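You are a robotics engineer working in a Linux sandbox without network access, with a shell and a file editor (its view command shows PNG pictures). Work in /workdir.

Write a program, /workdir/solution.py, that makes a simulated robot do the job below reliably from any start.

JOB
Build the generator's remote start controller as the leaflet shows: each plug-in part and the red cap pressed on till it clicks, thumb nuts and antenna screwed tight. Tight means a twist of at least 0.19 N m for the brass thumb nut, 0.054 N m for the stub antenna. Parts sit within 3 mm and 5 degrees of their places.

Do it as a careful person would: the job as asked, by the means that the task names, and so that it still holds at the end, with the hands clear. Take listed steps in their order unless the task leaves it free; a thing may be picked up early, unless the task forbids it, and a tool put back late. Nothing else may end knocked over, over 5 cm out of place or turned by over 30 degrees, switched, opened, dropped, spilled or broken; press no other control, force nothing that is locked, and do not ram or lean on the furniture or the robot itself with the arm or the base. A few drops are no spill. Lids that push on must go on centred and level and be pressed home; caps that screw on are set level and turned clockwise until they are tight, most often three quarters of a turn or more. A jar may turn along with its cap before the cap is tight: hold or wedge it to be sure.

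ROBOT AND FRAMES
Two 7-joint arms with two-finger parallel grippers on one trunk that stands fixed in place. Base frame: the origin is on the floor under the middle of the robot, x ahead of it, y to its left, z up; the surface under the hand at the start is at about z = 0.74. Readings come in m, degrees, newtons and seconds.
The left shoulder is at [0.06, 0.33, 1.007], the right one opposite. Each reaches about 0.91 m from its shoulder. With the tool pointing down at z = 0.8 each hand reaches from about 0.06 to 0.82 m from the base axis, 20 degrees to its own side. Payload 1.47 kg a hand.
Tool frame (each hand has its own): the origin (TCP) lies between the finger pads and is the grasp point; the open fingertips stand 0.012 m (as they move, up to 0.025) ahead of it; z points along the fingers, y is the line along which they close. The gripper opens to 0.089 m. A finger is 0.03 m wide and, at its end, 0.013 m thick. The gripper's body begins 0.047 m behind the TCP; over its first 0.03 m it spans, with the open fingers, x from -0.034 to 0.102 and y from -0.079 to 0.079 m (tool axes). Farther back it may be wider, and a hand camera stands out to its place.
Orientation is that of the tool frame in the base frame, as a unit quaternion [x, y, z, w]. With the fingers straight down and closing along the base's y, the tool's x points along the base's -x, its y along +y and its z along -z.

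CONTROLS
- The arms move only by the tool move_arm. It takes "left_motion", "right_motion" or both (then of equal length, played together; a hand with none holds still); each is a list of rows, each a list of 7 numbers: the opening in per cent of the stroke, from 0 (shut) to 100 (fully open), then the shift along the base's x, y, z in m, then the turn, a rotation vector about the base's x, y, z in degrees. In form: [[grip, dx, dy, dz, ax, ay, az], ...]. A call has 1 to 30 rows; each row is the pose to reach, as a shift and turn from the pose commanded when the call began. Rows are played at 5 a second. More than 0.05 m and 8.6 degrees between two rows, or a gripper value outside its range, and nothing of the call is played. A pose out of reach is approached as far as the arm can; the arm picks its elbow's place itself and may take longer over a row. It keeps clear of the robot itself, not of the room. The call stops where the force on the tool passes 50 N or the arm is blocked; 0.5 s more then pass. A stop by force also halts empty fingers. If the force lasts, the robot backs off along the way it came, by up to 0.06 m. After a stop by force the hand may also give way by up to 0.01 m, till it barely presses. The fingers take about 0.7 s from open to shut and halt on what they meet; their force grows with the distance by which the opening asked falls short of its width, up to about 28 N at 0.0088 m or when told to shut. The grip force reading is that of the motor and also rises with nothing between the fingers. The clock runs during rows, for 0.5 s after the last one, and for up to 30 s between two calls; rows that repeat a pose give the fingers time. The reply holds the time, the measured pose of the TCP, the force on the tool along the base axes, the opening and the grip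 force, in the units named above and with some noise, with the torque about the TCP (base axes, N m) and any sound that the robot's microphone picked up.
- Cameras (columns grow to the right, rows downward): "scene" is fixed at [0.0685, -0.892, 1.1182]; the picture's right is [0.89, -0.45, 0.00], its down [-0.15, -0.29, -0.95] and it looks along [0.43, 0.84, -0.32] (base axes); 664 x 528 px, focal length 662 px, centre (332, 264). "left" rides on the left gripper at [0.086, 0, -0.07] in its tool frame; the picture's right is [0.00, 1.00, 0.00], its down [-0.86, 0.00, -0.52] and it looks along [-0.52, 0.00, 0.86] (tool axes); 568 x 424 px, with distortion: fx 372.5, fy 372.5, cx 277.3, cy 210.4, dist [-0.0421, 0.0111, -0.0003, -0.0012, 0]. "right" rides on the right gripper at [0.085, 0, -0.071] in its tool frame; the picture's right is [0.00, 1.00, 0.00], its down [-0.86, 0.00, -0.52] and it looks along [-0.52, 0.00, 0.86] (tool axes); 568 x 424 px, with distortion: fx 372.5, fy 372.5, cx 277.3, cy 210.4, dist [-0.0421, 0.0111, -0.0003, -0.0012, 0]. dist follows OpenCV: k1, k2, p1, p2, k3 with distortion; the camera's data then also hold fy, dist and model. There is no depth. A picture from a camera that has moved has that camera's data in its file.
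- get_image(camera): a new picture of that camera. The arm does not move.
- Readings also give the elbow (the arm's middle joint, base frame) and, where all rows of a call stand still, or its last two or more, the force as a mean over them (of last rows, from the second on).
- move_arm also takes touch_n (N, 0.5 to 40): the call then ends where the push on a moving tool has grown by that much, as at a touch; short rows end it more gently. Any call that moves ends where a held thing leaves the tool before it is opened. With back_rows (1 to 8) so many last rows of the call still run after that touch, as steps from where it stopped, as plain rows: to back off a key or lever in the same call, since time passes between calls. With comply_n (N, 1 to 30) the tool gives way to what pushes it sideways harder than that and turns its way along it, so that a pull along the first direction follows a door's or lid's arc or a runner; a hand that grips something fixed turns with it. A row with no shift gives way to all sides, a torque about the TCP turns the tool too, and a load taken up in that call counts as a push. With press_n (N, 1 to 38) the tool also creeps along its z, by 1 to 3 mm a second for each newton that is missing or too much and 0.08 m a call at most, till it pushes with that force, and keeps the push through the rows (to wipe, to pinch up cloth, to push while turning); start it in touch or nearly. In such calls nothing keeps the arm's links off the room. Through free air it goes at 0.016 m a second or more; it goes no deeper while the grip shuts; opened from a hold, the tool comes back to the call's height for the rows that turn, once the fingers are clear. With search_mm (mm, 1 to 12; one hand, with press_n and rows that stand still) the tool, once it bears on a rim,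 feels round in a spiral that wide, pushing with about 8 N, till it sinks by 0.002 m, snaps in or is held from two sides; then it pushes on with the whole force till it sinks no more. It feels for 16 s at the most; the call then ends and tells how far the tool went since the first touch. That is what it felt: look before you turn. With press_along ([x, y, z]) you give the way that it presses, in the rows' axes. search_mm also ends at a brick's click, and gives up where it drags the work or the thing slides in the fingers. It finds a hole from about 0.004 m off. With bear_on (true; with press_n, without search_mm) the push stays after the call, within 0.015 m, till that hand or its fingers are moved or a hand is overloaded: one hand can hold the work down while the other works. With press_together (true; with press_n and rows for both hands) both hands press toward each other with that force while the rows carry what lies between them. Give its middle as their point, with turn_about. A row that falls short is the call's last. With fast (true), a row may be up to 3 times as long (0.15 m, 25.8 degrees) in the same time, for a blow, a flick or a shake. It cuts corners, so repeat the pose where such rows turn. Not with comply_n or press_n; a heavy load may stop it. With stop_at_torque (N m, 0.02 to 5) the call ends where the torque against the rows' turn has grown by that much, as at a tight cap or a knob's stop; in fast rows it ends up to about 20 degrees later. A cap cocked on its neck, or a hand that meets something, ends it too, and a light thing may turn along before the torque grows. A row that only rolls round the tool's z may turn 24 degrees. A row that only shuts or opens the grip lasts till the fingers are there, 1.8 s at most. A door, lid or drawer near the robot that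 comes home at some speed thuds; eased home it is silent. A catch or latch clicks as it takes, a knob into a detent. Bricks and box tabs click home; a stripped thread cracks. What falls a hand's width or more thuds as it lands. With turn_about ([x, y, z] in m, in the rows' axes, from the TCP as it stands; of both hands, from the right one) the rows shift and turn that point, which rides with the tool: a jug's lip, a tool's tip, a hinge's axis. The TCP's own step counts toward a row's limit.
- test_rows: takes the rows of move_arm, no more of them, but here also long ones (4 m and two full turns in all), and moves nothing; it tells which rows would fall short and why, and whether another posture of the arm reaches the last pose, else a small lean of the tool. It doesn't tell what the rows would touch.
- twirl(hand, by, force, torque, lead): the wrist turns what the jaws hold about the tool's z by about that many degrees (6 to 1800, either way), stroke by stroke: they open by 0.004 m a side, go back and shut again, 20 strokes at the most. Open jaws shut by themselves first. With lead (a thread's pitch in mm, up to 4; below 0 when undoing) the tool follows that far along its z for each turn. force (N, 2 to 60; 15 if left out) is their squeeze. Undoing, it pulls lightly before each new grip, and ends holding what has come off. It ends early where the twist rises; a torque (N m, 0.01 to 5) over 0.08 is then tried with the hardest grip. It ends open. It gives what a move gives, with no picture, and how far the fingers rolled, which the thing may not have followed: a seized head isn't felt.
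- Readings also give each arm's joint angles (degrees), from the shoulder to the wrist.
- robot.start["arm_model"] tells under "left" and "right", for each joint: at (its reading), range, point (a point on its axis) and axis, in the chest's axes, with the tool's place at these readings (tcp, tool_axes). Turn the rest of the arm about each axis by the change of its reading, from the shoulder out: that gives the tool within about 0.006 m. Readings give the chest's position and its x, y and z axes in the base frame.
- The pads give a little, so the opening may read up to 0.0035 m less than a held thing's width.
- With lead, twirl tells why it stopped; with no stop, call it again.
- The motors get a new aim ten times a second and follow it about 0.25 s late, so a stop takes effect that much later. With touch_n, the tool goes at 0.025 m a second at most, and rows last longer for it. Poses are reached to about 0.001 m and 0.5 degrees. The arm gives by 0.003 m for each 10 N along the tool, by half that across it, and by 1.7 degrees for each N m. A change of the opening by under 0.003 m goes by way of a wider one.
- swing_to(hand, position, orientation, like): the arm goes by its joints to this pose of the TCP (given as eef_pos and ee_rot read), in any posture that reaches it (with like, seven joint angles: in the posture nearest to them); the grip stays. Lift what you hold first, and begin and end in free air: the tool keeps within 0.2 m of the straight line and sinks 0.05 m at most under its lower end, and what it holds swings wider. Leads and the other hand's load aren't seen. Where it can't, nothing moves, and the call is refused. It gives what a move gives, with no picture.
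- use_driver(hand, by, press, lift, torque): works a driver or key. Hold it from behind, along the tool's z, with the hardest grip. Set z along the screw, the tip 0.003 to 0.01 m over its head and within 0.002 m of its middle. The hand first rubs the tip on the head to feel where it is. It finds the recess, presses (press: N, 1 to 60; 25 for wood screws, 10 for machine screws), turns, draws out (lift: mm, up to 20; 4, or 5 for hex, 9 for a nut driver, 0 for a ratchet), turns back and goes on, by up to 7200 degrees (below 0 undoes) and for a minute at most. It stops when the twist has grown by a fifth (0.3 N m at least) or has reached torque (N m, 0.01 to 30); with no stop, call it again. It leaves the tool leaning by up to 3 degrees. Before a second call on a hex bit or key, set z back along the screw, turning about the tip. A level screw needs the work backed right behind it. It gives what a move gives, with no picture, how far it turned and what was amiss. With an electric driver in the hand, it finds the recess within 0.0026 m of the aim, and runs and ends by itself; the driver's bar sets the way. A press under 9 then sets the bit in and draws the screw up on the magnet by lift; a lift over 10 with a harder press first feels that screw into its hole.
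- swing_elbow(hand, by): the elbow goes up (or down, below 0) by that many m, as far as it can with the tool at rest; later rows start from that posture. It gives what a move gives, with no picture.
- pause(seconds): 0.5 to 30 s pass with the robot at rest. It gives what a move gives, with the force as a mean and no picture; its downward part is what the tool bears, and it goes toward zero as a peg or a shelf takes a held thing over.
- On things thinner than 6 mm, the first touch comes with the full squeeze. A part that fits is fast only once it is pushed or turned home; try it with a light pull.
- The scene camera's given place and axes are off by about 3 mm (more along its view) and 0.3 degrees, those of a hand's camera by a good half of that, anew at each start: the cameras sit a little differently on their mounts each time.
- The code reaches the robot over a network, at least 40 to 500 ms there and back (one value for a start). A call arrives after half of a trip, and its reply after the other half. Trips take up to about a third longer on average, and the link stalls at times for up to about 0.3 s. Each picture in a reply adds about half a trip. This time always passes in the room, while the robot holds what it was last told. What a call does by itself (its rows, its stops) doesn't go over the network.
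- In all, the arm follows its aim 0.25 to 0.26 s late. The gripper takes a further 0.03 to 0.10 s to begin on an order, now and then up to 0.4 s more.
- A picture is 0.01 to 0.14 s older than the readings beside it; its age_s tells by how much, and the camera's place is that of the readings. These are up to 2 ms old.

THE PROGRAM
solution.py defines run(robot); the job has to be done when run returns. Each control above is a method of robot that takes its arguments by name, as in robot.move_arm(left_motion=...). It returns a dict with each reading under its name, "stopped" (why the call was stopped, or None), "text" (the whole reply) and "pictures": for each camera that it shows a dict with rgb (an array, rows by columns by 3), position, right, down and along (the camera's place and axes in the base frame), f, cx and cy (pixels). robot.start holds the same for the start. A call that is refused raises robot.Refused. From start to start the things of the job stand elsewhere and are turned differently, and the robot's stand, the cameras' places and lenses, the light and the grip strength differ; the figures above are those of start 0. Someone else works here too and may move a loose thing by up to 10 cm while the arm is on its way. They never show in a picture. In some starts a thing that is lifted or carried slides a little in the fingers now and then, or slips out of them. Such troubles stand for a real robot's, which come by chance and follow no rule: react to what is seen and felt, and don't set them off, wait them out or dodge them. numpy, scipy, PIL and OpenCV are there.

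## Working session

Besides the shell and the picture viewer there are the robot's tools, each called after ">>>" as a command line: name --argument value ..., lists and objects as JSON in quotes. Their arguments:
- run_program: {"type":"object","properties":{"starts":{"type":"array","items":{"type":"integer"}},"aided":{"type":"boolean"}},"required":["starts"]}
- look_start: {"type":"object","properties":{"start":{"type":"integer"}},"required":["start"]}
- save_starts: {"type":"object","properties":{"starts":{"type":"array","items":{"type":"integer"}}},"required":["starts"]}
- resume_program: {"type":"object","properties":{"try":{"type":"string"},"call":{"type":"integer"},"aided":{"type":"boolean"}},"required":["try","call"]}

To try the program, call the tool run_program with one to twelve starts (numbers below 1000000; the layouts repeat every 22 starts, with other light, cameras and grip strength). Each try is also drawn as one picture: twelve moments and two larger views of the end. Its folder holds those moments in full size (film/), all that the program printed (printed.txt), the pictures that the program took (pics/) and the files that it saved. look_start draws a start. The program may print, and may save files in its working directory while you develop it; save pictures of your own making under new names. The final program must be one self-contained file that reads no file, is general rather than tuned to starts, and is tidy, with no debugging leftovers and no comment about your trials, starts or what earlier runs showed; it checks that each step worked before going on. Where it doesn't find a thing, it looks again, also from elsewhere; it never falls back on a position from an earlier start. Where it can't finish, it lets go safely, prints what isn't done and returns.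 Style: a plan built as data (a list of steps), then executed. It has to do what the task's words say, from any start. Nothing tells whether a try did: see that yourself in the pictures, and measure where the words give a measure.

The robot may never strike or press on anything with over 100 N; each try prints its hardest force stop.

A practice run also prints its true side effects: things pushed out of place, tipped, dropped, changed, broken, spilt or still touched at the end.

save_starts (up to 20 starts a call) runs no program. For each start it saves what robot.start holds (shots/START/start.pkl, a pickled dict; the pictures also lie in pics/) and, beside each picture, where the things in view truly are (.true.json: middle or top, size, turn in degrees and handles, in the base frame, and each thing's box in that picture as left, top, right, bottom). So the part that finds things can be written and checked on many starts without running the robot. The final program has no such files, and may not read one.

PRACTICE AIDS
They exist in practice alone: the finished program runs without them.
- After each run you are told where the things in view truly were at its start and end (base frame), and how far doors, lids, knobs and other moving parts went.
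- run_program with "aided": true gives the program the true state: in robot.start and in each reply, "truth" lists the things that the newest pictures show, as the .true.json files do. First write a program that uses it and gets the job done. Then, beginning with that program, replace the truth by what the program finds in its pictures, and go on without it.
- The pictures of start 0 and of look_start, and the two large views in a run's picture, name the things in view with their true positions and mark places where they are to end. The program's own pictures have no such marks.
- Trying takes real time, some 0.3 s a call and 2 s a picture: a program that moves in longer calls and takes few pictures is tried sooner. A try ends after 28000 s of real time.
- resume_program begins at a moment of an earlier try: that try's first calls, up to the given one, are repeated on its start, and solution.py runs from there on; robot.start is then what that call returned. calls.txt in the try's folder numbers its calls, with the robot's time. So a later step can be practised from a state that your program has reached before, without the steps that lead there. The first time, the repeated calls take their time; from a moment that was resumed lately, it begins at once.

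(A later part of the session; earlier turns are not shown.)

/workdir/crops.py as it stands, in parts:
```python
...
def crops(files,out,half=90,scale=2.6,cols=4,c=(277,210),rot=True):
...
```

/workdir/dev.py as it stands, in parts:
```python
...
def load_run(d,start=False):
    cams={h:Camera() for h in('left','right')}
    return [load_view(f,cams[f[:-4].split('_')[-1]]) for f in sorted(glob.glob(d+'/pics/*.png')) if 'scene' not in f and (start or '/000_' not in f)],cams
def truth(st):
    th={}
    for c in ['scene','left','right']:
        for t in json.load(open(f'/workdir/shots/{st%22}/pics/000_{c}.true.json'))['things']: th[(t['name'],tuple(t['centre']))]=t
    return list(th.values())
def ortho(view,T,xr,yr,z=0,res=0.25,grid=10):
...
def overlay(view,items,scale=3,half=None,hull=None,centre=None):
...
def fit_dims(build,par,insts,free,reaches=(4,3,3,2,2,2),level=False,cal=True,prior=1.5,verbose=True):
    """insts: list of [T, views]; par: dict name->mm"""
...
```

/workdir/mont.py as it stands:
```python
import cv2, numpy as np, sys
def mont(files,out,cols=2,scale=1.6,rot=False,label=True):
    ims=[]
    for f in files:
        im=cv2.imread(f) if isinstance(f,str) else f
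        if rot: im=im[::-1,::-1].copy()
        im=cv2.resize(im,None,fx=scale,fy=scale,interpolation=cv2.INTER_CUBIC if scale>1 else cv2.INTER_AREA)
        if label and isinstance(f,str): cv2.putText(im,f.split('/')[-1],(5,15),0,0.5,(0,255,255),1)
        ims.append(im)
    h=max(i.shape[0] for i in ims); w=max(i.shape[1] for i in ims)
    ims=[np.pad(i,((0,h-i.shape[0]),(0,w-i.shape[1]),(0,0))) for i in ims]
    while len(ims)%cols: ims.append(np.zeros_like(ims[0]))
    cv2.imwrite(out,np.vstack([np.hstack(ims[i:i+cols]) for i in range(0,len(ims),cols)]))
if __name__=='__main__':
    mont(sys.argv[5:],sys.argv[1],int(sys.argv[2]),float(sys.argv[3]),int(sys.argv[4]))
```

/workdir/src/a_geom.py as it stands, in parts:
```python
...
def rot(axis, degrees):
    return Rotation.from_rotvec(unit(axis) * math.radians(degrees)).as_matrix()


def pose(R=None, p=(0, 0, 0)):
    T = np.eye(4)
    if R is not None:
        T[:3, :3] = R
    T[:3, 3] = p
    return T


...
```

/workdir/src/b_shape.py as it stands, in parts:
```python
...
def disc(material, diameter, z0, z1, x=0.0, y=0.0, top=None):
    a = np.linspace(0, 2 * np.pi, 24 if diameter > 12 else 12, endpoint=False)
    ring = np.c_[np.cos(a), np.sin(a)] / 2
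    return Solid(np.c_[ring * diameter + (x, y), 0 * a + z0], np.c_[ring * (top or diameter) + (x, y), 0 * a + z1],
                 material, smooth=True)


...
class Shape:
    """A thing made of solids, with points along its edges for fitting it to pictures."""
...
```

View /workdir/start0/pics/000_scene.png

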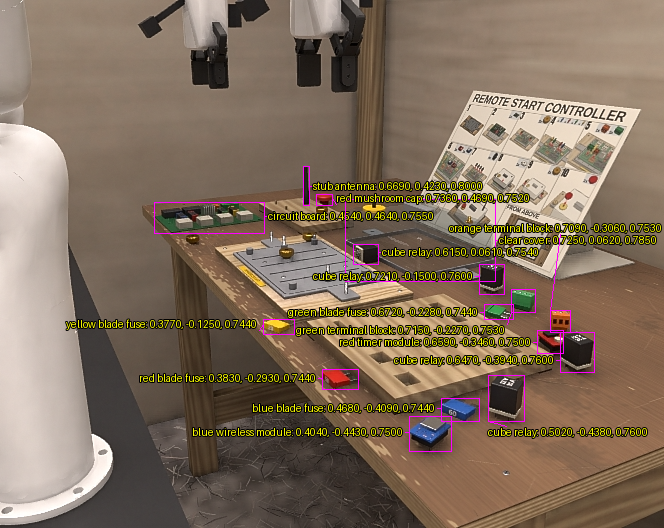

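```bash
cd /workdir && ls runs/004_start0/pics runs/005_start0/pics | head -100; cat x_survey.py; python -c "
exec(open('dev.py').read())
for t in truth(0): print(t)
"
```

```text
runs/004_start0/pics:
000_left.json
000_left.png
000_right.json
000_right.png
000_scene.json
000_scene.png
004_right.json
004_right.png
007_right.json
007_right.png
009_right.json
009_right.png
012_right.json
012_right.png
014_right.json
014_right.png
016_right.json
016_right.png
019_right.json
019_right.png
022_left.json
022_left.png
025_left.json
025_left.png
027_left.json
027_left.png
030_left.json
030_left.png
032_left.json
032_left.png
035_left.json
035_left.png
037_left.json
037_left.png

runs/005_start0/pics:
000_left.json
000_left.png
000_right.json
000_right.png
000_scene.json
000_scene.png
005_left.json
005_left.png
007_left.json
007_left.png
010_left.json
010_left.png
012_left.json
012_left.png
015_left.json
015_left.png
017_left.json
017_left.png
019_left.json
019_left.png
021_left.json
021_left.png
024_left.json
024_left.png
027_left.json
027_left.png
030_left.json
030_left.png
033_left.json
033_left.png
036_left.json
036_left.png
038_left.json
038_left.png
041_left.json
041_left.png
043_left.json
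043_left.png
046_left.json
046_left.png
048_left.json
048_left.png
051_left.json
051_left.png
import time,json
def cam_pose(target, dist, elev, az):
    a=heading(az)*math.cos(math.radians(elev))-Z*math.sin(math.radians(elev))
    r=heading(az+90)
    return pose(np.array([r,np.cross(a,r),a]).T,np.array(target)-dist*a)
def tool_of(r,h):
    return pose(Rotation.from_quat(r[h+'_ee_rot']).as_matrix(),r[h+'_eef_pos'])
def cam_of(p):
    return pose(Rotation.from_matrix(np.array([p['right'],p['down'],p['along']]).T).as_matrix(),p['position'])
def run(robot):
    t00=time.time()
    d=robot.start
    chest=pose(np.array(d['chest axes']).T,d['chest position'])
    K={h:Kinematics(d['arm_model'][h],chest) for h in ('left','right')}
    M={h:inv(tool_of(d,h))@cam_of(d['pictures'][h]) for h in K}
    cc=[t for t in d['truth'] if t['name']=='clear cover'][0]['centre']
    bx,by=cc[0]-0.245,cc[1]
    def go(h,T):
        q,ok=K[h].inverse(T[None])
        t=time.time()
        try:
            r=robot.swing_to(hand=h,position=T[:3,3].tolist(),orientation=Rotation.from_matrix(T[:3,:3]).as_quat().tolist(),like=q[0].tolist())
        except robot.Refused as e:
            print('refused',ok,q.round(),e); return False
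        print(h,ok,q[0].round(),r[h+'_joint angles'],r['stopped'],r['time_s'],round(time.time()-t,1),(1000*(np.array(r[h+'_eef_pos'])-T[:3,3])).round(1))
        return True
    def look(h,*a):
        if go(h,cam_pose(*a)@inv(M[h])):
            robot.get_image(camera=h)
    go('left',pose(rot(Y,180),(0.38,0.42,1.08)))
    for h,s in (('right',-1),('left',1)):
        look(h,[bx,by,0.75],0.33,85,0)
        look(h,[bx,by,0.75],0.30,60,-s*80)
        look(h,[bx,by,0.75],0.30,65,-s*170)
        look(h,[bx-0.04,by+s*0.17,0.75],0.38,85,0)
        look(h,[bx+0.17,by+s*0.15,0.75],0.38,72,0)
        look(h,[bx+0.17,by+s*0.40,0.75],0.38,72,0)
        look(h,[bx-0.04,by+s*0.40,0.75],0.38,85,0)
    print('total',time.time()-t00, t00)
{'name': 'circuit board', 'centre': [0.454, 0.464, 0.755], 'size': [0.2, 0.14, 0.03], 'yaw': -179.0, 'tilt': 0, 'foot_top_z': [0.74, 0.77]}
{'name': 'clear cover', 'centre': [0.725, 0.062, 0.785], 'size': [0.324, 0.169, 0.09], 'yaw': -87.0, 'tilt': 0, 'foot_top_z': [0.74, 0.83], 'box': [306, 234, 540, 366]}
{'name': 'cube relay', 'centre': [0.647, -0.394, 0.76], 'size': [0.022, 0.028, 0.04], 'yaw': -2.0, 'tilt': 0, 'foot_top_z': [0.74, 0.78], 'box': [61, 236, 98, 268]}
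{'name': 'cube relay', 'centre': [0.721, -0.15, 0.76], 'size': [0.022, 0.028, 0.04], 'yaw': -165.0, 'tilt': 0, 'foot_top_z': [0.74, 0.78], 'box': [259, 280, 283, 312]}
{'name': 'cube relay', 'centre': [0.615, 0.061, 0.754], 'size': [0.022, 0.028, 0.04], 'yaw': 87.0, 'tilt': 90, 'foot_top_z': [0.74, 0.768], 'box': [423, 214, 454, 248]}
{'name': 'cube relay', 'centre': [0.502, -0.438, 0.76], 'size': [0.022, 0.028, 0.04], 'yaw': 30.0, 'tilt': 0, 'foot_top_z': [0.74, 0.78], 'box': [-19, 126, 29, 165]}
{'name': 'yellow blade fuse', 'centre': [0.377, -0.125, 0.744], 'size': [0.009, 0.03, 0.033], 'yaw': -155.0, 'tilt': 87, 'foot_top_z': [0.738, 0.749], 'box': [274, -11, 312, 35]}
{'name': 'green blade fuse', 'centre': [0.672, -0.228, 0.744], 'size': [0.009, 0.03, 0.033], 'yaw': 120.0, 'tilt': 87, 'foot_top_z': [0.738, 0.749], 'box': [199, 245, 230, 269]}
{'name': 'red blade fuse', 'centre': [0.383, -0.293, 0.744], 'size': [0.009, 0.03, 0.033], 'yaw': -179.0, 'tilt': 87, 'foot_top_z': [0.738, 0.749], 'box': [97, 0, 136, 39]}
{'name': 'blue blade fuse', 'centre': [0.468, -0.409, 0.744], 'size': [0.009, 0.03, 0.033], 'yaw': -158.0, 'tilt': 87, 'foot_top_z': [0.738, 0.749], 'box': [7, 89, 46, 126]}
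{'name': 'green terminal block', 'centre': [0.715, -0.227, 0.753], 'size': [0.03, 0.015, 0.026], 'yaw': 114.0, 'tilt': 0, 'foot_top_z': [0.74, 0.766], 'box': [202, 277, 228, 301]}
{'name': 'orange terminal block', 'centre': [0.709, -0.306, 0.753], 'size': [0.023, 0.015, 0.026], 'yaw': -39.0, 'tilt': 0, 'foot_top_z': [0.74, 0.766], 'box': [147, 273, 168, 297]}
{'name': 'blue wireless module', 'centre': [0.404, -0.443, 0.75], 'size': [0.036, 0.026, 0.021], 'yaw': -158.0, 'tilt': 0, 'foot_top_z': [0.74, 0.761], 'box': [-17, 40, -7, 64]}
{'name': 'red timer module', 'centre': [0.659, -0.346, 0.75], 'size': [0.036, 0.026, 0.021], 'yaw': -101.0, 'tilt': 0, 'foot_top_z': [0.74, 0.761], 'box': [106, 243, 136, 267]}
{'name': 'stub antenna', 'centre': [0.669, 0.423, 0.8], 'size': [0.014, 0.014, 0.085], 'yaw': -88.0, 'tilt': 0, 'foot_top_z': [0.758, 0.843]}
{'name': 'red mushroom cap', 'centre': [0.736, 0.469, 0.752], 'size': [0.038, 0.038, 0.024], 'yaw': 96.0, 'tilt': 0, 'foot_top_z': [0.74, 0.764]}
```

```bash
cd /workdir && python mont.py v/a.png 3 1.0 1 $(ls runs/005_start0/pics/*_left.png | tail -9) && python mont.py v/b.png 3 1.0 1 $(ls runs/005_start19/pics/*_left.png | tail -n +2| head -12); ls runs/005_start19/pics/*.png | wc -l; cat x_geo.py
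```

```text
13
def run(robot):
    e=Ex(robot)
    import os
    st=int(os.getcwd().split('start')[-1])%22
    cc=e.thing('clear cover')[0]['centre']; bx,by=cc[0]-0.245,cc[1]
    def orbit(h,c,azs=(0,-60,-120,-180,60,120),d=0.155,el=42):
        e.look(h,c,0.19,80,0 if h=='x' else (-20 if h=='right' else 20)*-1)
        for az in azs: e.look(h,c,d,el,az)
    C=lambda n,i=0:e.thing(n)[i]['centre']
    if st==0:
        e.go('right',down(30,(0.4,-0.35,1.05)))
        b=C('circuit board')
        e.look('left',b,0.24,88,0)
        for az in (0,-90,180,90): e.look('left',b,0.2,45,az)
        for dx,dy in ((0.05,0.03),(-0.05,0.03),(-0.05,-0.03),(0.05,-0.03)): e.look('left',np.array(b)+[dx,dy,0],0.16,85,90)
        e.look('left',b,0.22,22,-90); 
        e.go('left',down(-90,(0.45,0.3,1.0)))
        e.look('left',[bx,by,0.755],0.28,88,-90)
        for az in (-90,0,90,180): e.look('left',[bx,by,0.755],0.25,45,az)
        for dy in (-0.11,0.11):
            e.look('left',[bx+0.02,by+dy,0.76],0.16,30,0)
            e.look('left',[bx+0.02,by+dy,0.76],0.17,75,0)
    if st==19:
        e.go('right',down(30,(0.4,-0.35,1.05)))
        e.go('left',down(0,(0.55,0.25,1.05)))
        for c,d,el,az in (([0,0,0.8],0.3,60,0),([0,0,0.8],0.3,35,0),([0,0,0.8],0.25,55,-70),([0,0.12,0.76],0.22,55,-40),([-0.04,0.07,0.82],0.16,35,-20),([0.05,-0.07,0.82],0.18,30,-20),([0,0,0.82],0.16,35,-10),([0,0,0.82],0.18,35,-80)):
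            e.look('left',np.array([cc[0],cc[1],0])+c,d,el,az)
        a=C('stub antenna')
        for az in (0,-50,50): e.look('left',a,0.2,35,az)
        e.look('left',np.array(a)-[0.02,0.05,0.04],0.3,70,0)
    if st==17:
        e.go('right',down(30,(0.4,-0.35,1.05)))
        for y in (0.13,0.0,-0.13):
            for x,z in ((0.80,0.93),(0.76,0.85)): e.look('left' if y>=0 else 'right',[x,y,z],0.19,35,0)
            if y==0: e.go('left',down(0,(0.45,0.35,1.05)))
        e.go('right',down(30,(0.4,-0.35,1.05)))
        orbit('left',C('red mushroom cap'),azs=(30,-30,-90),d=0.17,el=48)
        e.look('left',[0.44,0.06,0.75],0.17,50,-60)
        e.look('left',[0.44,0.06,0.75],0.19,80,-60)
        e.look('left',[cc[0],cc[1],0.78],0.3,88,-90)
        e.look('left',[cc[0],cc[1]+0.1,0.78],0.22,88,-90)
    if st in (16,3,21,6):
        e.go('left',down(-30,(0.4,0.35,1.05)))
        L={16:['red timer module','green terminal block'],3:['orange terminal block','red timer module'],21:['green terminal block','blue wireless module'],6:['blue wireless module']}[st]
        for c in [C(n) for n in L]:
            orbit('right',c,azs=(30,90,150,-90),el=48,d=0.16)
    if st==20:
        # held parts, seen by the other hand
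        H=pose(rot(X,-90)@rot(Z,-90),(0.45,-0.05,1.02))
        items=[(e.thing(n)[i],w,z) for n,i,w,z in (('cube relay',3,90,0.79),('red blade fuse',0,0,0.7662),('orange terminal block',0,0,0.78),('red timer module',0,0,0.771),('blue wireless module',0,0,0.783),('green terminal block',0,0,0.792))]
        e.go('left',down(-90,(0.45,0.3,1.05)))
        for k,(t,w,z) in enumerate(items):
            c=t['centre']; yaw=(t['yaw']+w)%180
            e.go('right',down(yaw,(c[0],c[1],0.9)))
            e.move('right',down(yaw,(c[0],c[1],z)),grip=50)
            e.move('right',grip=0)
            e.rel('right',(0,0,0.12))
            e.pic('right',t['name'])
            e.go('right',H)
            p=apply(H,[0,0,0.03])
            if k==0:
                for az,el,d in ((-90,60,0.3),(0,20,0.3),(-45,20,0.3)): e.look('left',apply(H,[0.02,0,-0.06]),d,el,az)
            e.look('left',p,0.16,5,-90)
            e.look('left',p,0.16,45,-90)
            e.look('left',p,0.17,20,-40)
            e.go('right',H@turn(Z,90)); e.pic('left')
            e.look('left',p,0.16,45,-90)
            e.go('right',H@turn(Z,180)); e.pic('left')
            e.go('right',down(yaw,(c[0],c[1],0.9)))
            e.move('right',down(yaw,(c[0],c[1],z+0.0005)))
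            e.move('right',grip=50); e.rel('right',(0,0,0.12))
```

View /workdir/v/a.png

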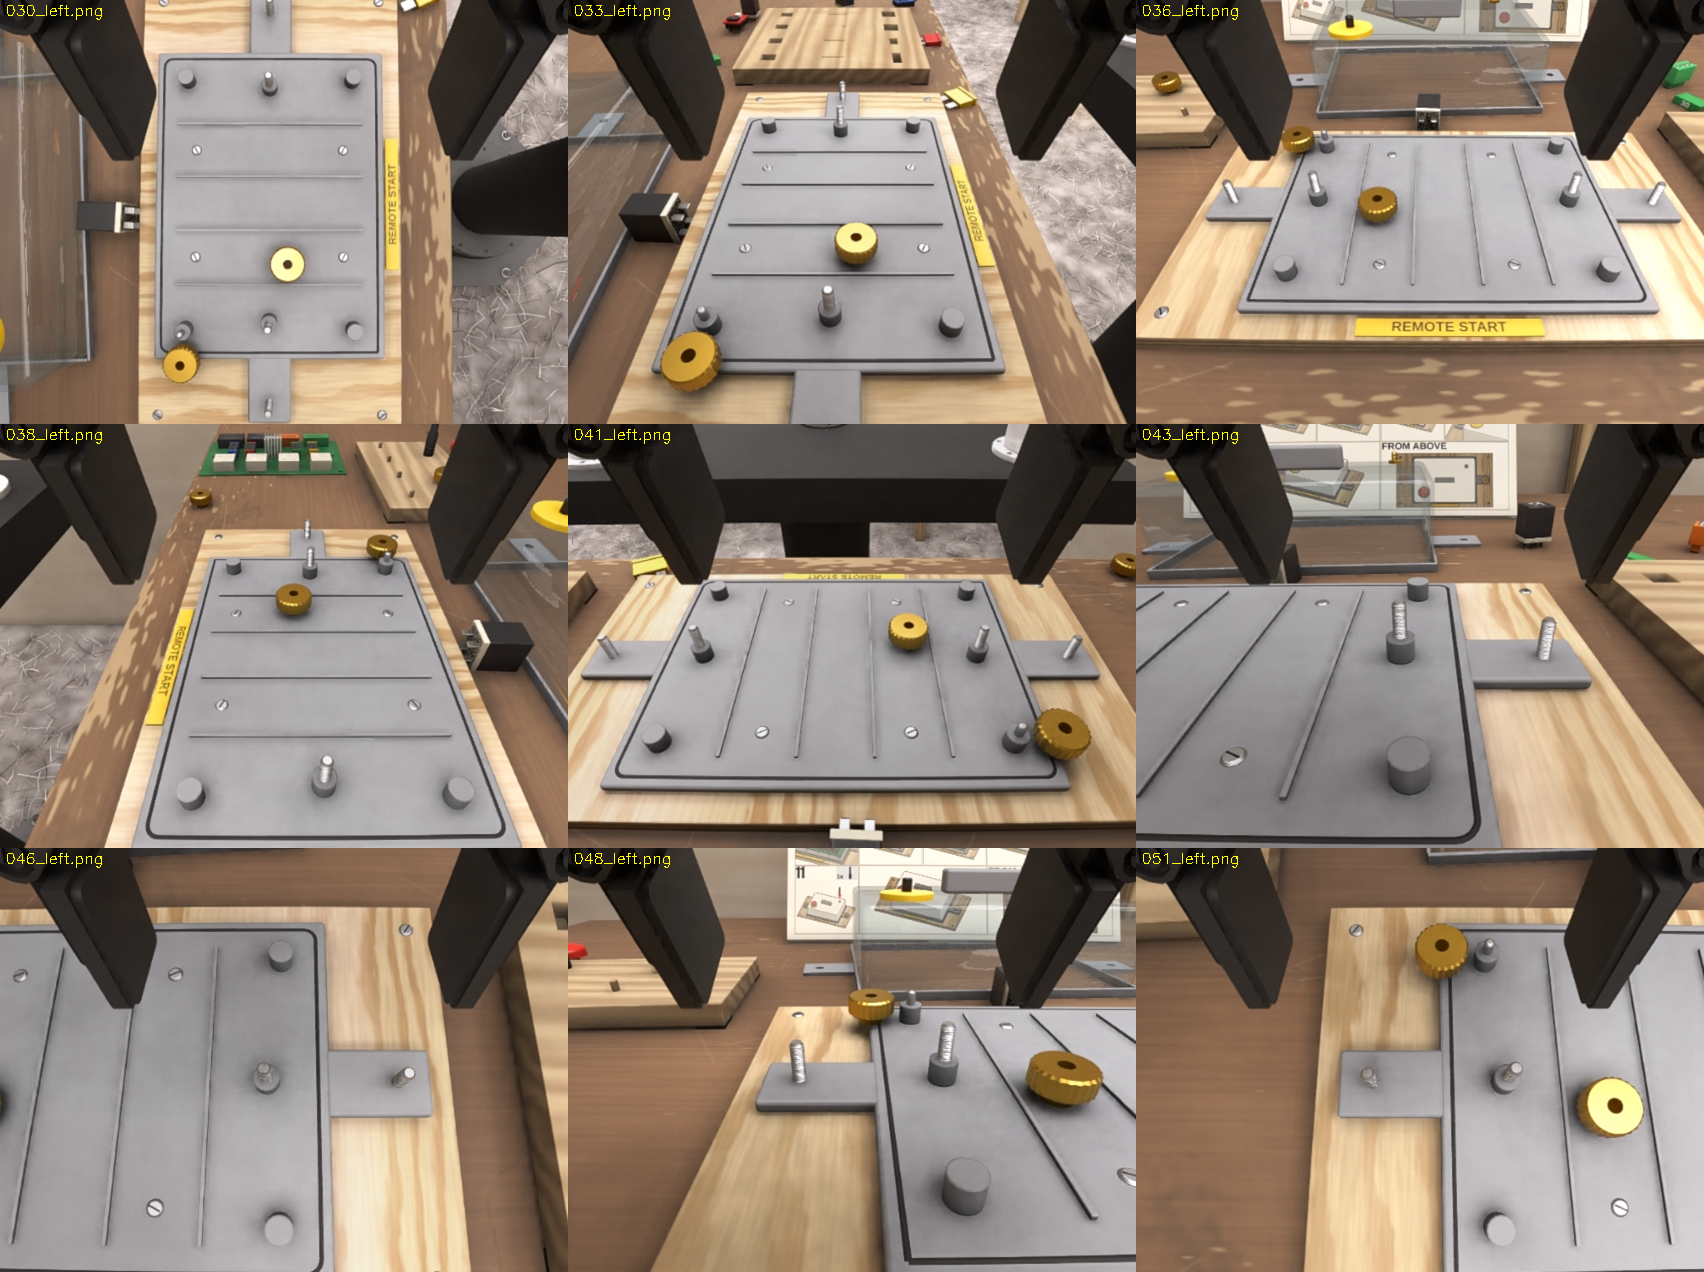

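```bash
cd /workdir && cat > t1.py <<'EOF'
exec(open('m_board.py').read().split("if __name__")[0])
V,c=load_run('runs/005_start0')
pb,pq_,fix=pickle.load(open('dims0.pkl','rb')); c['left'].fix=fix
Tq=pose(rot(Z,-90),(0.4945,0.055,0.74))
ims=[]
for z in (12,16,18):
    a=[ortho(V[i],Tq,(-180,180),(-110,110),z,0.45,0).astype(float) for i in (10,11,12,13,14)]
    ims.append((sum(a)/5).astype(np.uint8))
ims.append(ortho(V[10],Tq,(-180,180),(-110,110),16,0.45,20))
mont(ims,'v/a.png',2,1)
EOF
OMP_NUM_THREADS=1 python t1.py
```

```text
(no output)
```

View /workdir/v/a.png

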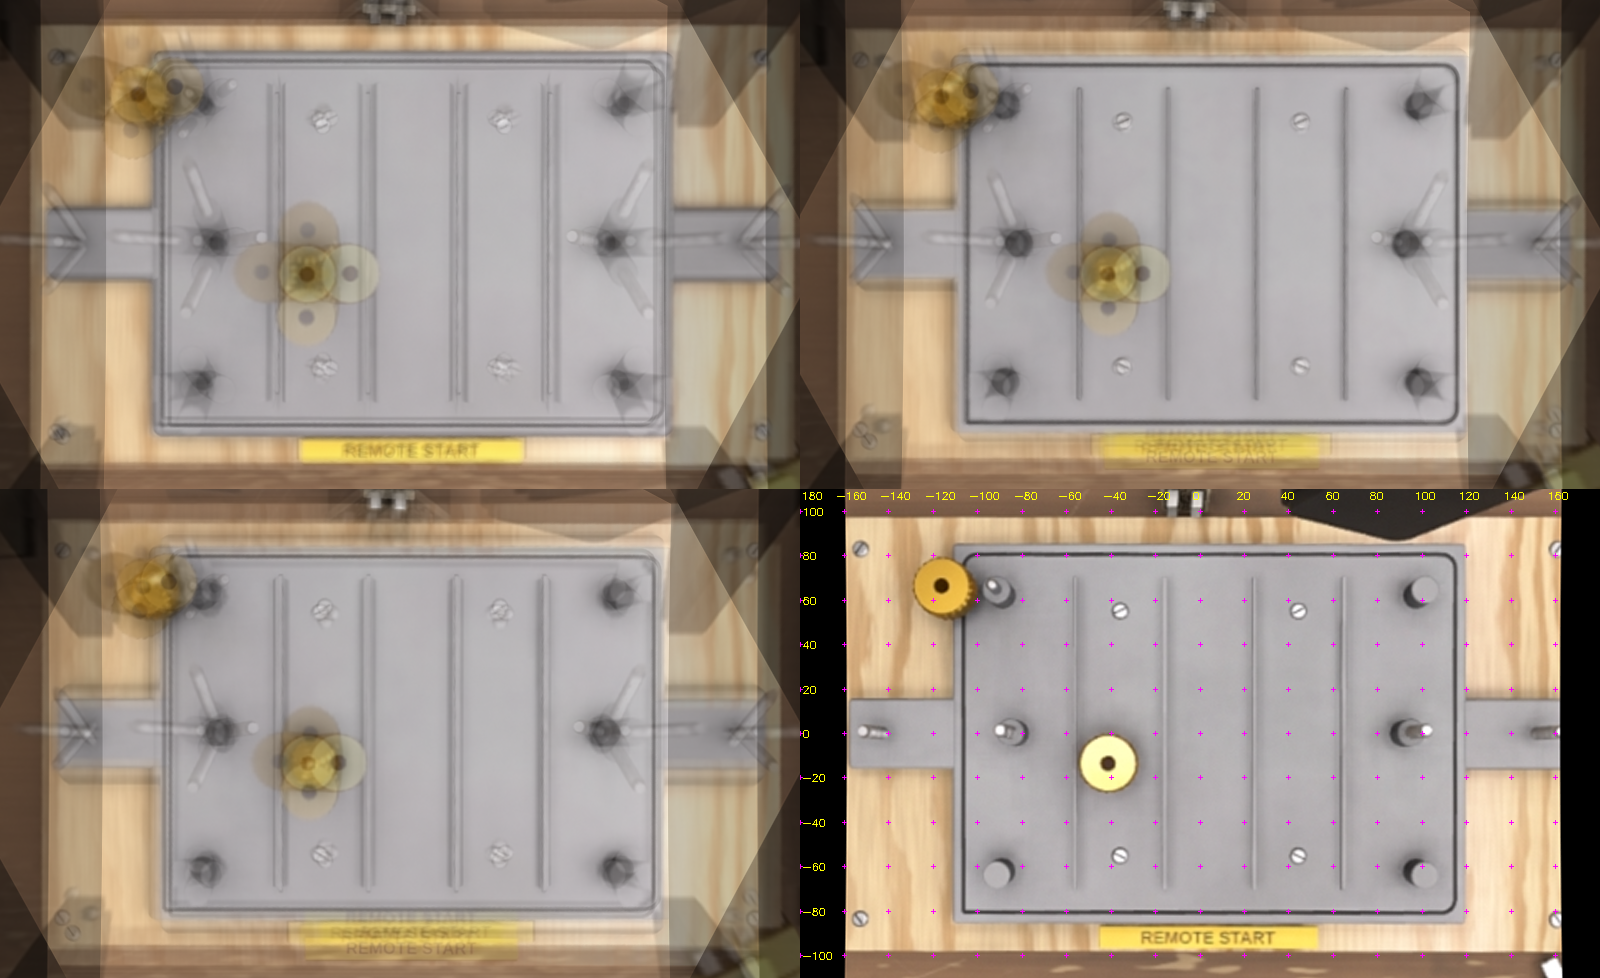

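```bash
cd /workdir && cat > t1.py <<'EOF'
exec(open('m_board.py').read().split("if __name__")[0])
V,c=load_run('runs/005_start0')
pb,pq_,fix=pickle.load(open('dims0.pkl','rb')); c['left'].fix=fix
Tq=pose(rot(Z,-90),(0.4945,0.0502,0.74))
def base(p):
    z=p['pz']; s=[box('w',p['W'],p['D'],0,p['wz']),box('g',p['pw'],p['pd'],p['wz'],z)]
    for a in(-1,1):
        s.append(box('g',p['ex']-p['pw']/2,p['ed'],p['wz'],p['ez0'],a*(p['ex']+p['pw']/2)/2))
        s.append(disc('m',p['sd'],z,p['ez'],a*p['esx']))
        s.append(disc('g',p['qd'],z,p['qz'],a*p['sx'])); s.append(disc('m',p['sd'],p['qz'],p['sz'],a*p['sx']))
        for b in(-1,1):
            s.append(disc('g',p['qd'],z,p['qz'],a*p['qx'],b*p['qy']))
            s.append(disc('m',p['cd'],z,z+.05,a*p['cx'],b*p['cy']))
            s.append(disc('m',p['cd'],p['wz'],p['wz']+.05,a*p['wx'],b*p['wy']))
        s.append(box('k',p['gt'],p['gd']-14,z,z+.05,a*p['gw']/2)); s.append(box('k',p['gw']-14,p['gt'],z,z+.05,0,a*p['gd']/2))
    s.append(disc('m',p['kd'],p['qz'],p['kz'],-p['qx'],p['qy']))
    s.append(box('y',p['lw'],p['ld'],p['wz'],p['wz']+.05,0,p['ly']))
    return Shape(s,3)
pq=dict(W=340,D=200,wz=12,pz=16,ez0=16,pw=229,pd=170,ex=162,ed=31,sd=5,ez=34,esx=149,qd=12,qz=26,sx=87.4,sz=42,qx=93,qy=62.5,cd=7,cx=40,cy=55,wx=158,wy=84,gt=2,gd=161,gw=221,kd=5,kz=34,lw=98,ld=11,ly=-93)
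J=[[Tq,V[10:]]]
pq=fit_dims(base,pq,J,list(pq),level=True,reaches=(4,4,3,3,2,2,2,2),cal=True,prior=2)
mont([overlay(V[i],[(base(pq),J[0][0])],1.5) for i in (17,12,15,16)],'v/a.png',2,1,1)
EOF
time OMP_NUM_THREADS=1 python t1.py
```

```text
median miss 0.362 W=342.35, D=197.07, wz=14.81, pz=18.79, ez0=18.00, pw=230.46, pd=169.50, ex=162.48, ed=31.22, sd=4.15, ez=36.70, esx=148.30, qd=11.99, qz=28.59, sx=86.99, sz=44.74, qx=93.03, qy=62.09, cd=6.12, cx=39.86, cy=55.18, wx=158.17, wy=84.77, gt=1.82, gd=161.24, gw=221.00, kd=4.84, kz=37.18, lw=99.48, ld=10.39, ly=-93.32
  pose [494.98  49.62 738.33] -90.0 0.0
  cam [ 0.837  2.707 -0.774 -0.348 -0.08   0.032]
real	0m36.773s
user	0m36.543s
sys	0m0.212s
```

View /workdir/v/a.png

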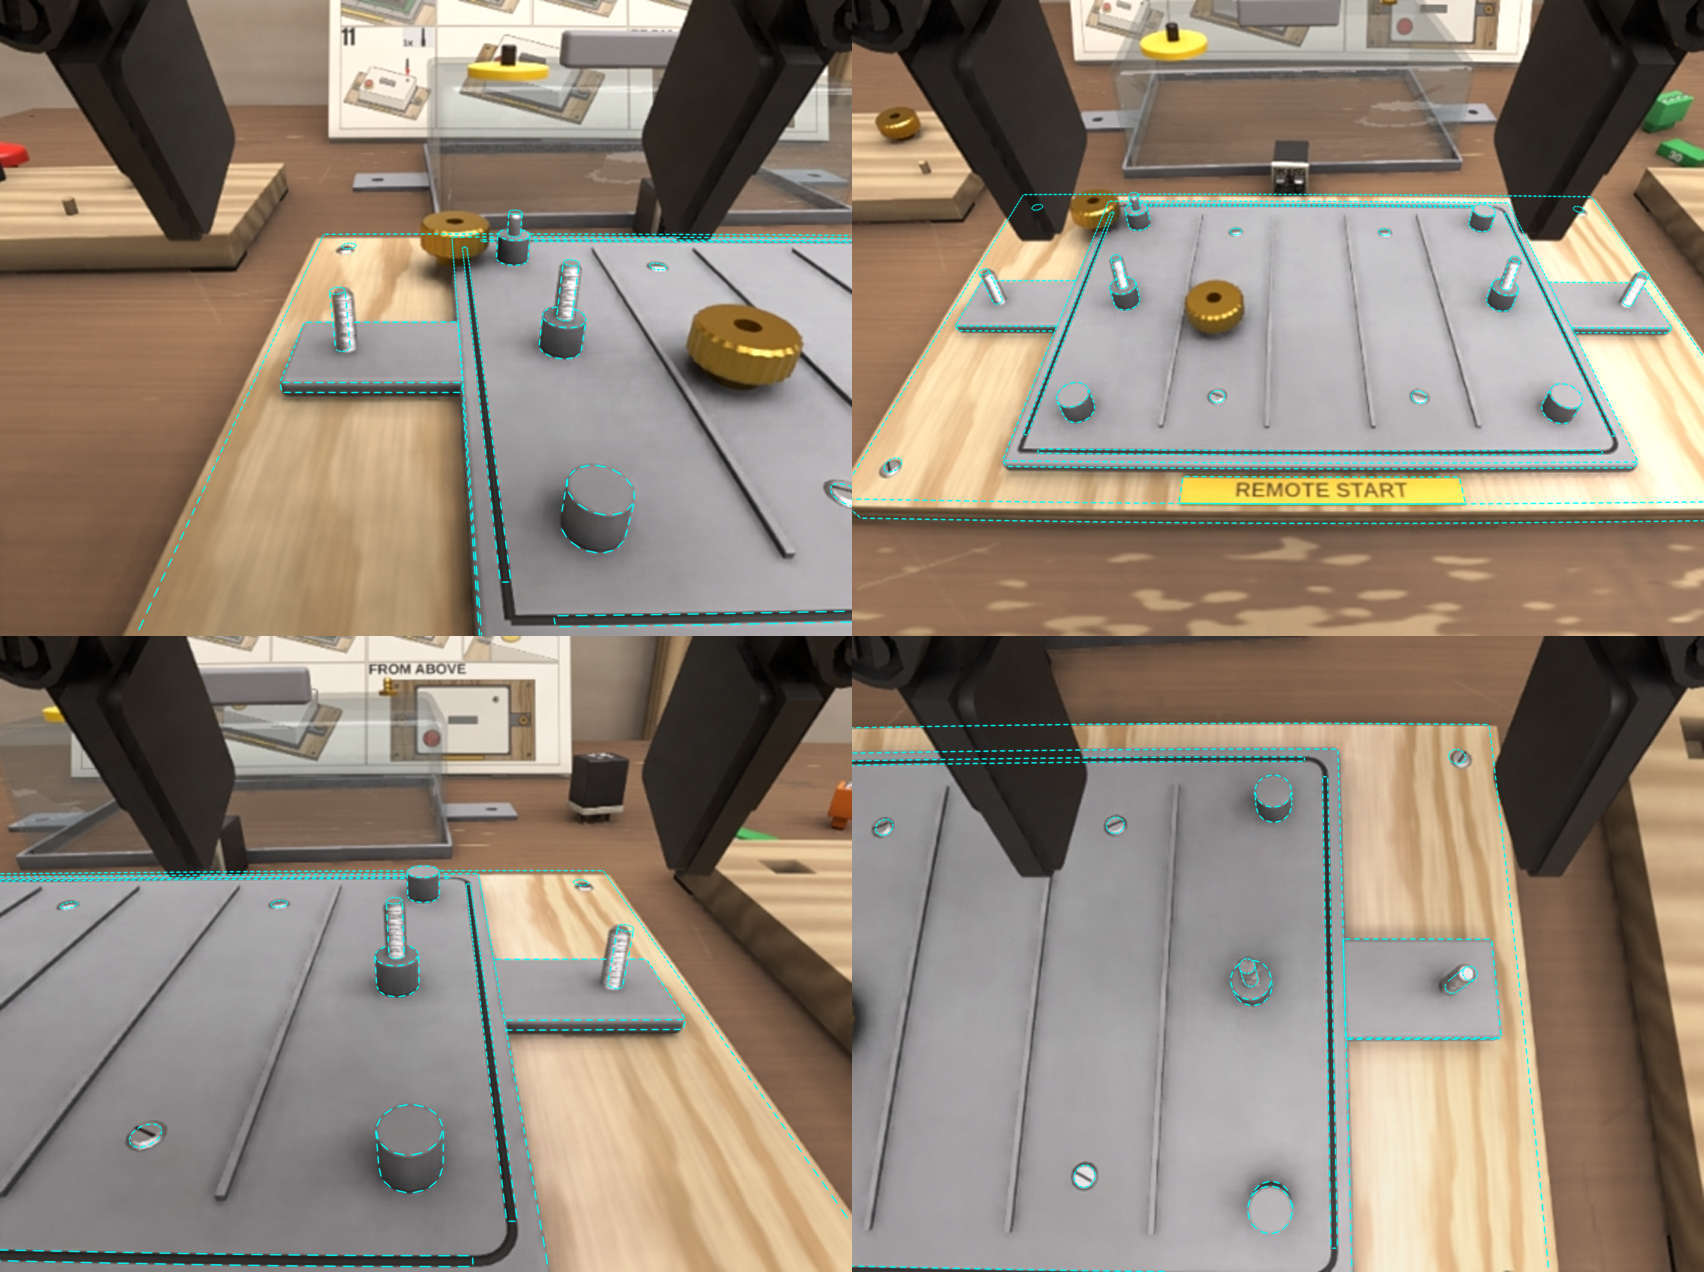

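```bash
cd /workdir && cat crops.py; ls runs/003_start0/pics/*.png runs/005_start20/pics/*.png runs/005_start16/pics/*.png runs/005_start21/pics/*.png| xargs -n1 basename | tr '\n' ' '; python mont.py v/a.png 5 0.62 1 $(ls runs/003_start0/pics/*t.png | grep -v 000_)
```

```text
import cv2,sys,glob
from mont import mont
def crops(files,out,half=90,scale=2.6,cols=4,c=(277,210),rot=True):
    ims=[]
    for f in files:
        im=cv2.imread(f)[max(0,c[1]-half):c[1]+half,c[0]-half:c[0]+half]
        if rot: im=im[::-1,::-1].copy()
        im=cv2.resize(im,None,fx=scale,fy=scale,interpolation=cv2.INTER_CUBIC)
        im=(255*(im/255.)**0.75).astype('uint8')
        cv2.putText(im,f.split('/')[-1][:-4],(5,15),0,0.5,(0,255,255),1); ims.append(im)
    mont(ims,out,cols,1)
000_left.png 000_right.png 000_scene.png 003_left.png 006_left.png 009_left.png 011_left.png 013_left.png 018_left.png 022_left.png 024_right.png 027_right.png 029_right.png 032_right.png 000_left.png 000_right.png 000_scene.png 004_right.png 007_right.png 009_right.png 011_right.png 014_right.png 016_right.png 019_right.png 021_right.png 023_right.png 026_right.png 000_left.png 000_right.png 000_scene.png 008_right.png 013_left.png 016_left.png 018_left.png 020_left.png 023_left.png 026_left.png 028_left.png 030_left.png 041_right.png 045_left.png 047_left.png 049_left.png 052_left.png 054_left.png 056_left.png 067_right.png 071_left.png 073_left.png 075_left.png 078_left.png 080_left.png 082_left.png 093_right.png 097_left.png 099_left.png 101_left.png 104_left.png 106_left.png 109_left.png 119_right.png 123_left.png 125_left.png 127_left.png 129_left.png 132_left.png 134_left.png 144_right.png 148_left.png 150_left.png 152_left.png 154_left.png 156_left.png 159_left.png 000_left.png 000_right.png 000_scene.png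 005_right.png 008_right.png 010_right.png 013_right.png 016_right.png 018_right.png 020_right.png 023_right.png 025_right.png 
```

View /workdir/v/a.png

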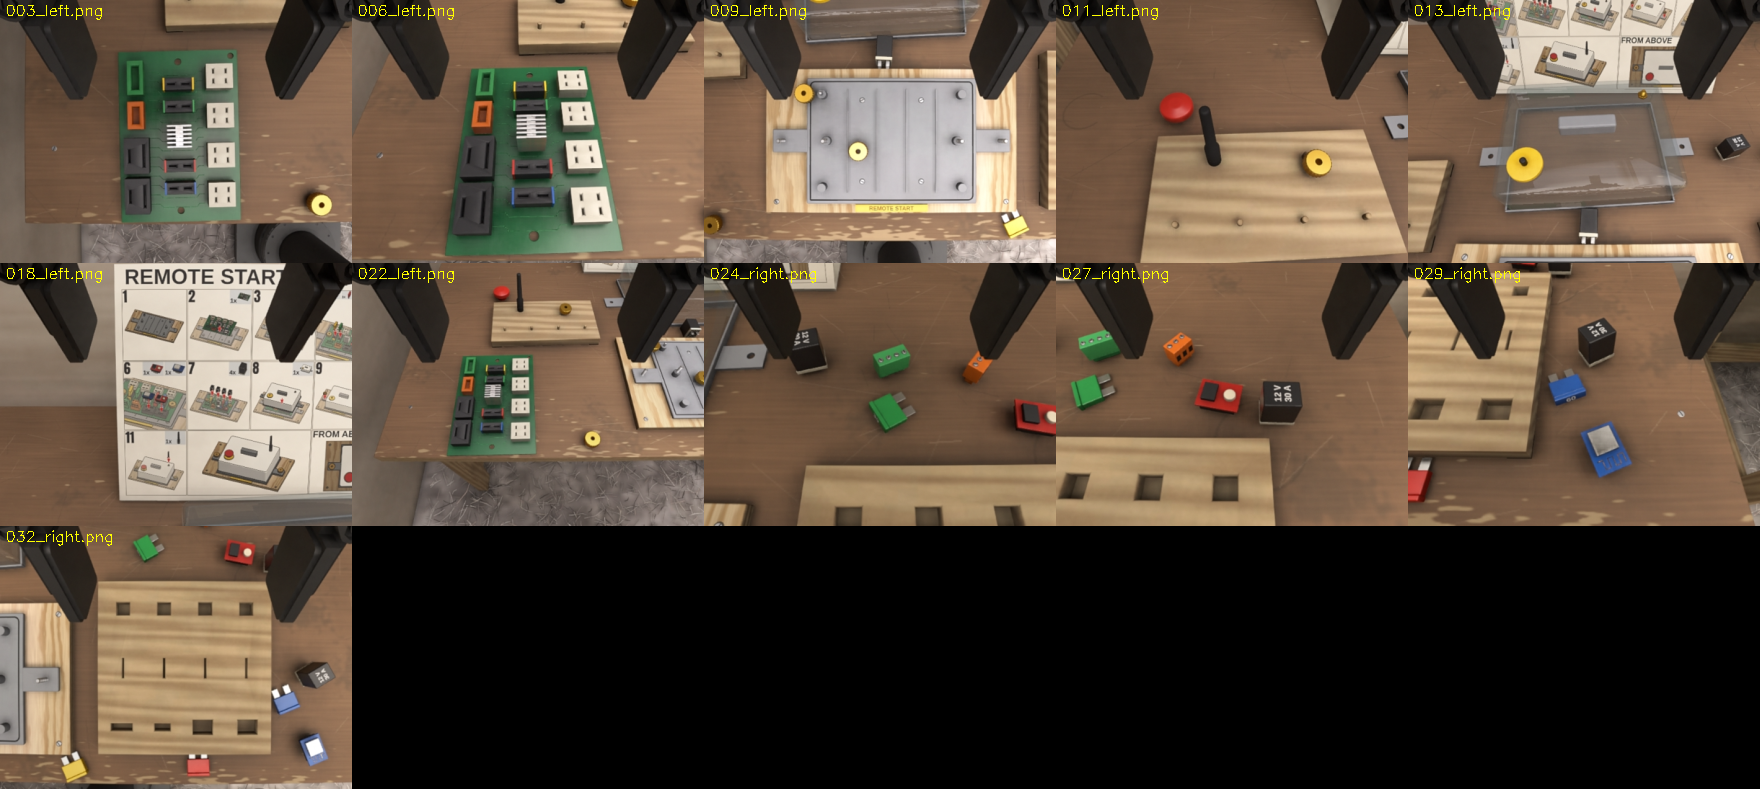

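```bash
cd /workdir && python -c "
from crops import crops
d='runs/005_start20/pics/'
crops([d+n+'_left.png' for n in '018 020 023 026 028 030 045 047 049 052 054 056 071 073 075 078 080 082 148 150 152 154 156 159'.split()],'v/a.png',half=80,scale=1.9,cols=6)
import glob
crops(sorted(glob.glob('runs/005_start16/pics/0*_right.png'))[1:]+sorted(glob.glob('runs/005_start21/pics/0*_right.png'))[1:],'v/b.png',half=70,scale=2.4,cols=5)
"
```

```text
(no output)
```

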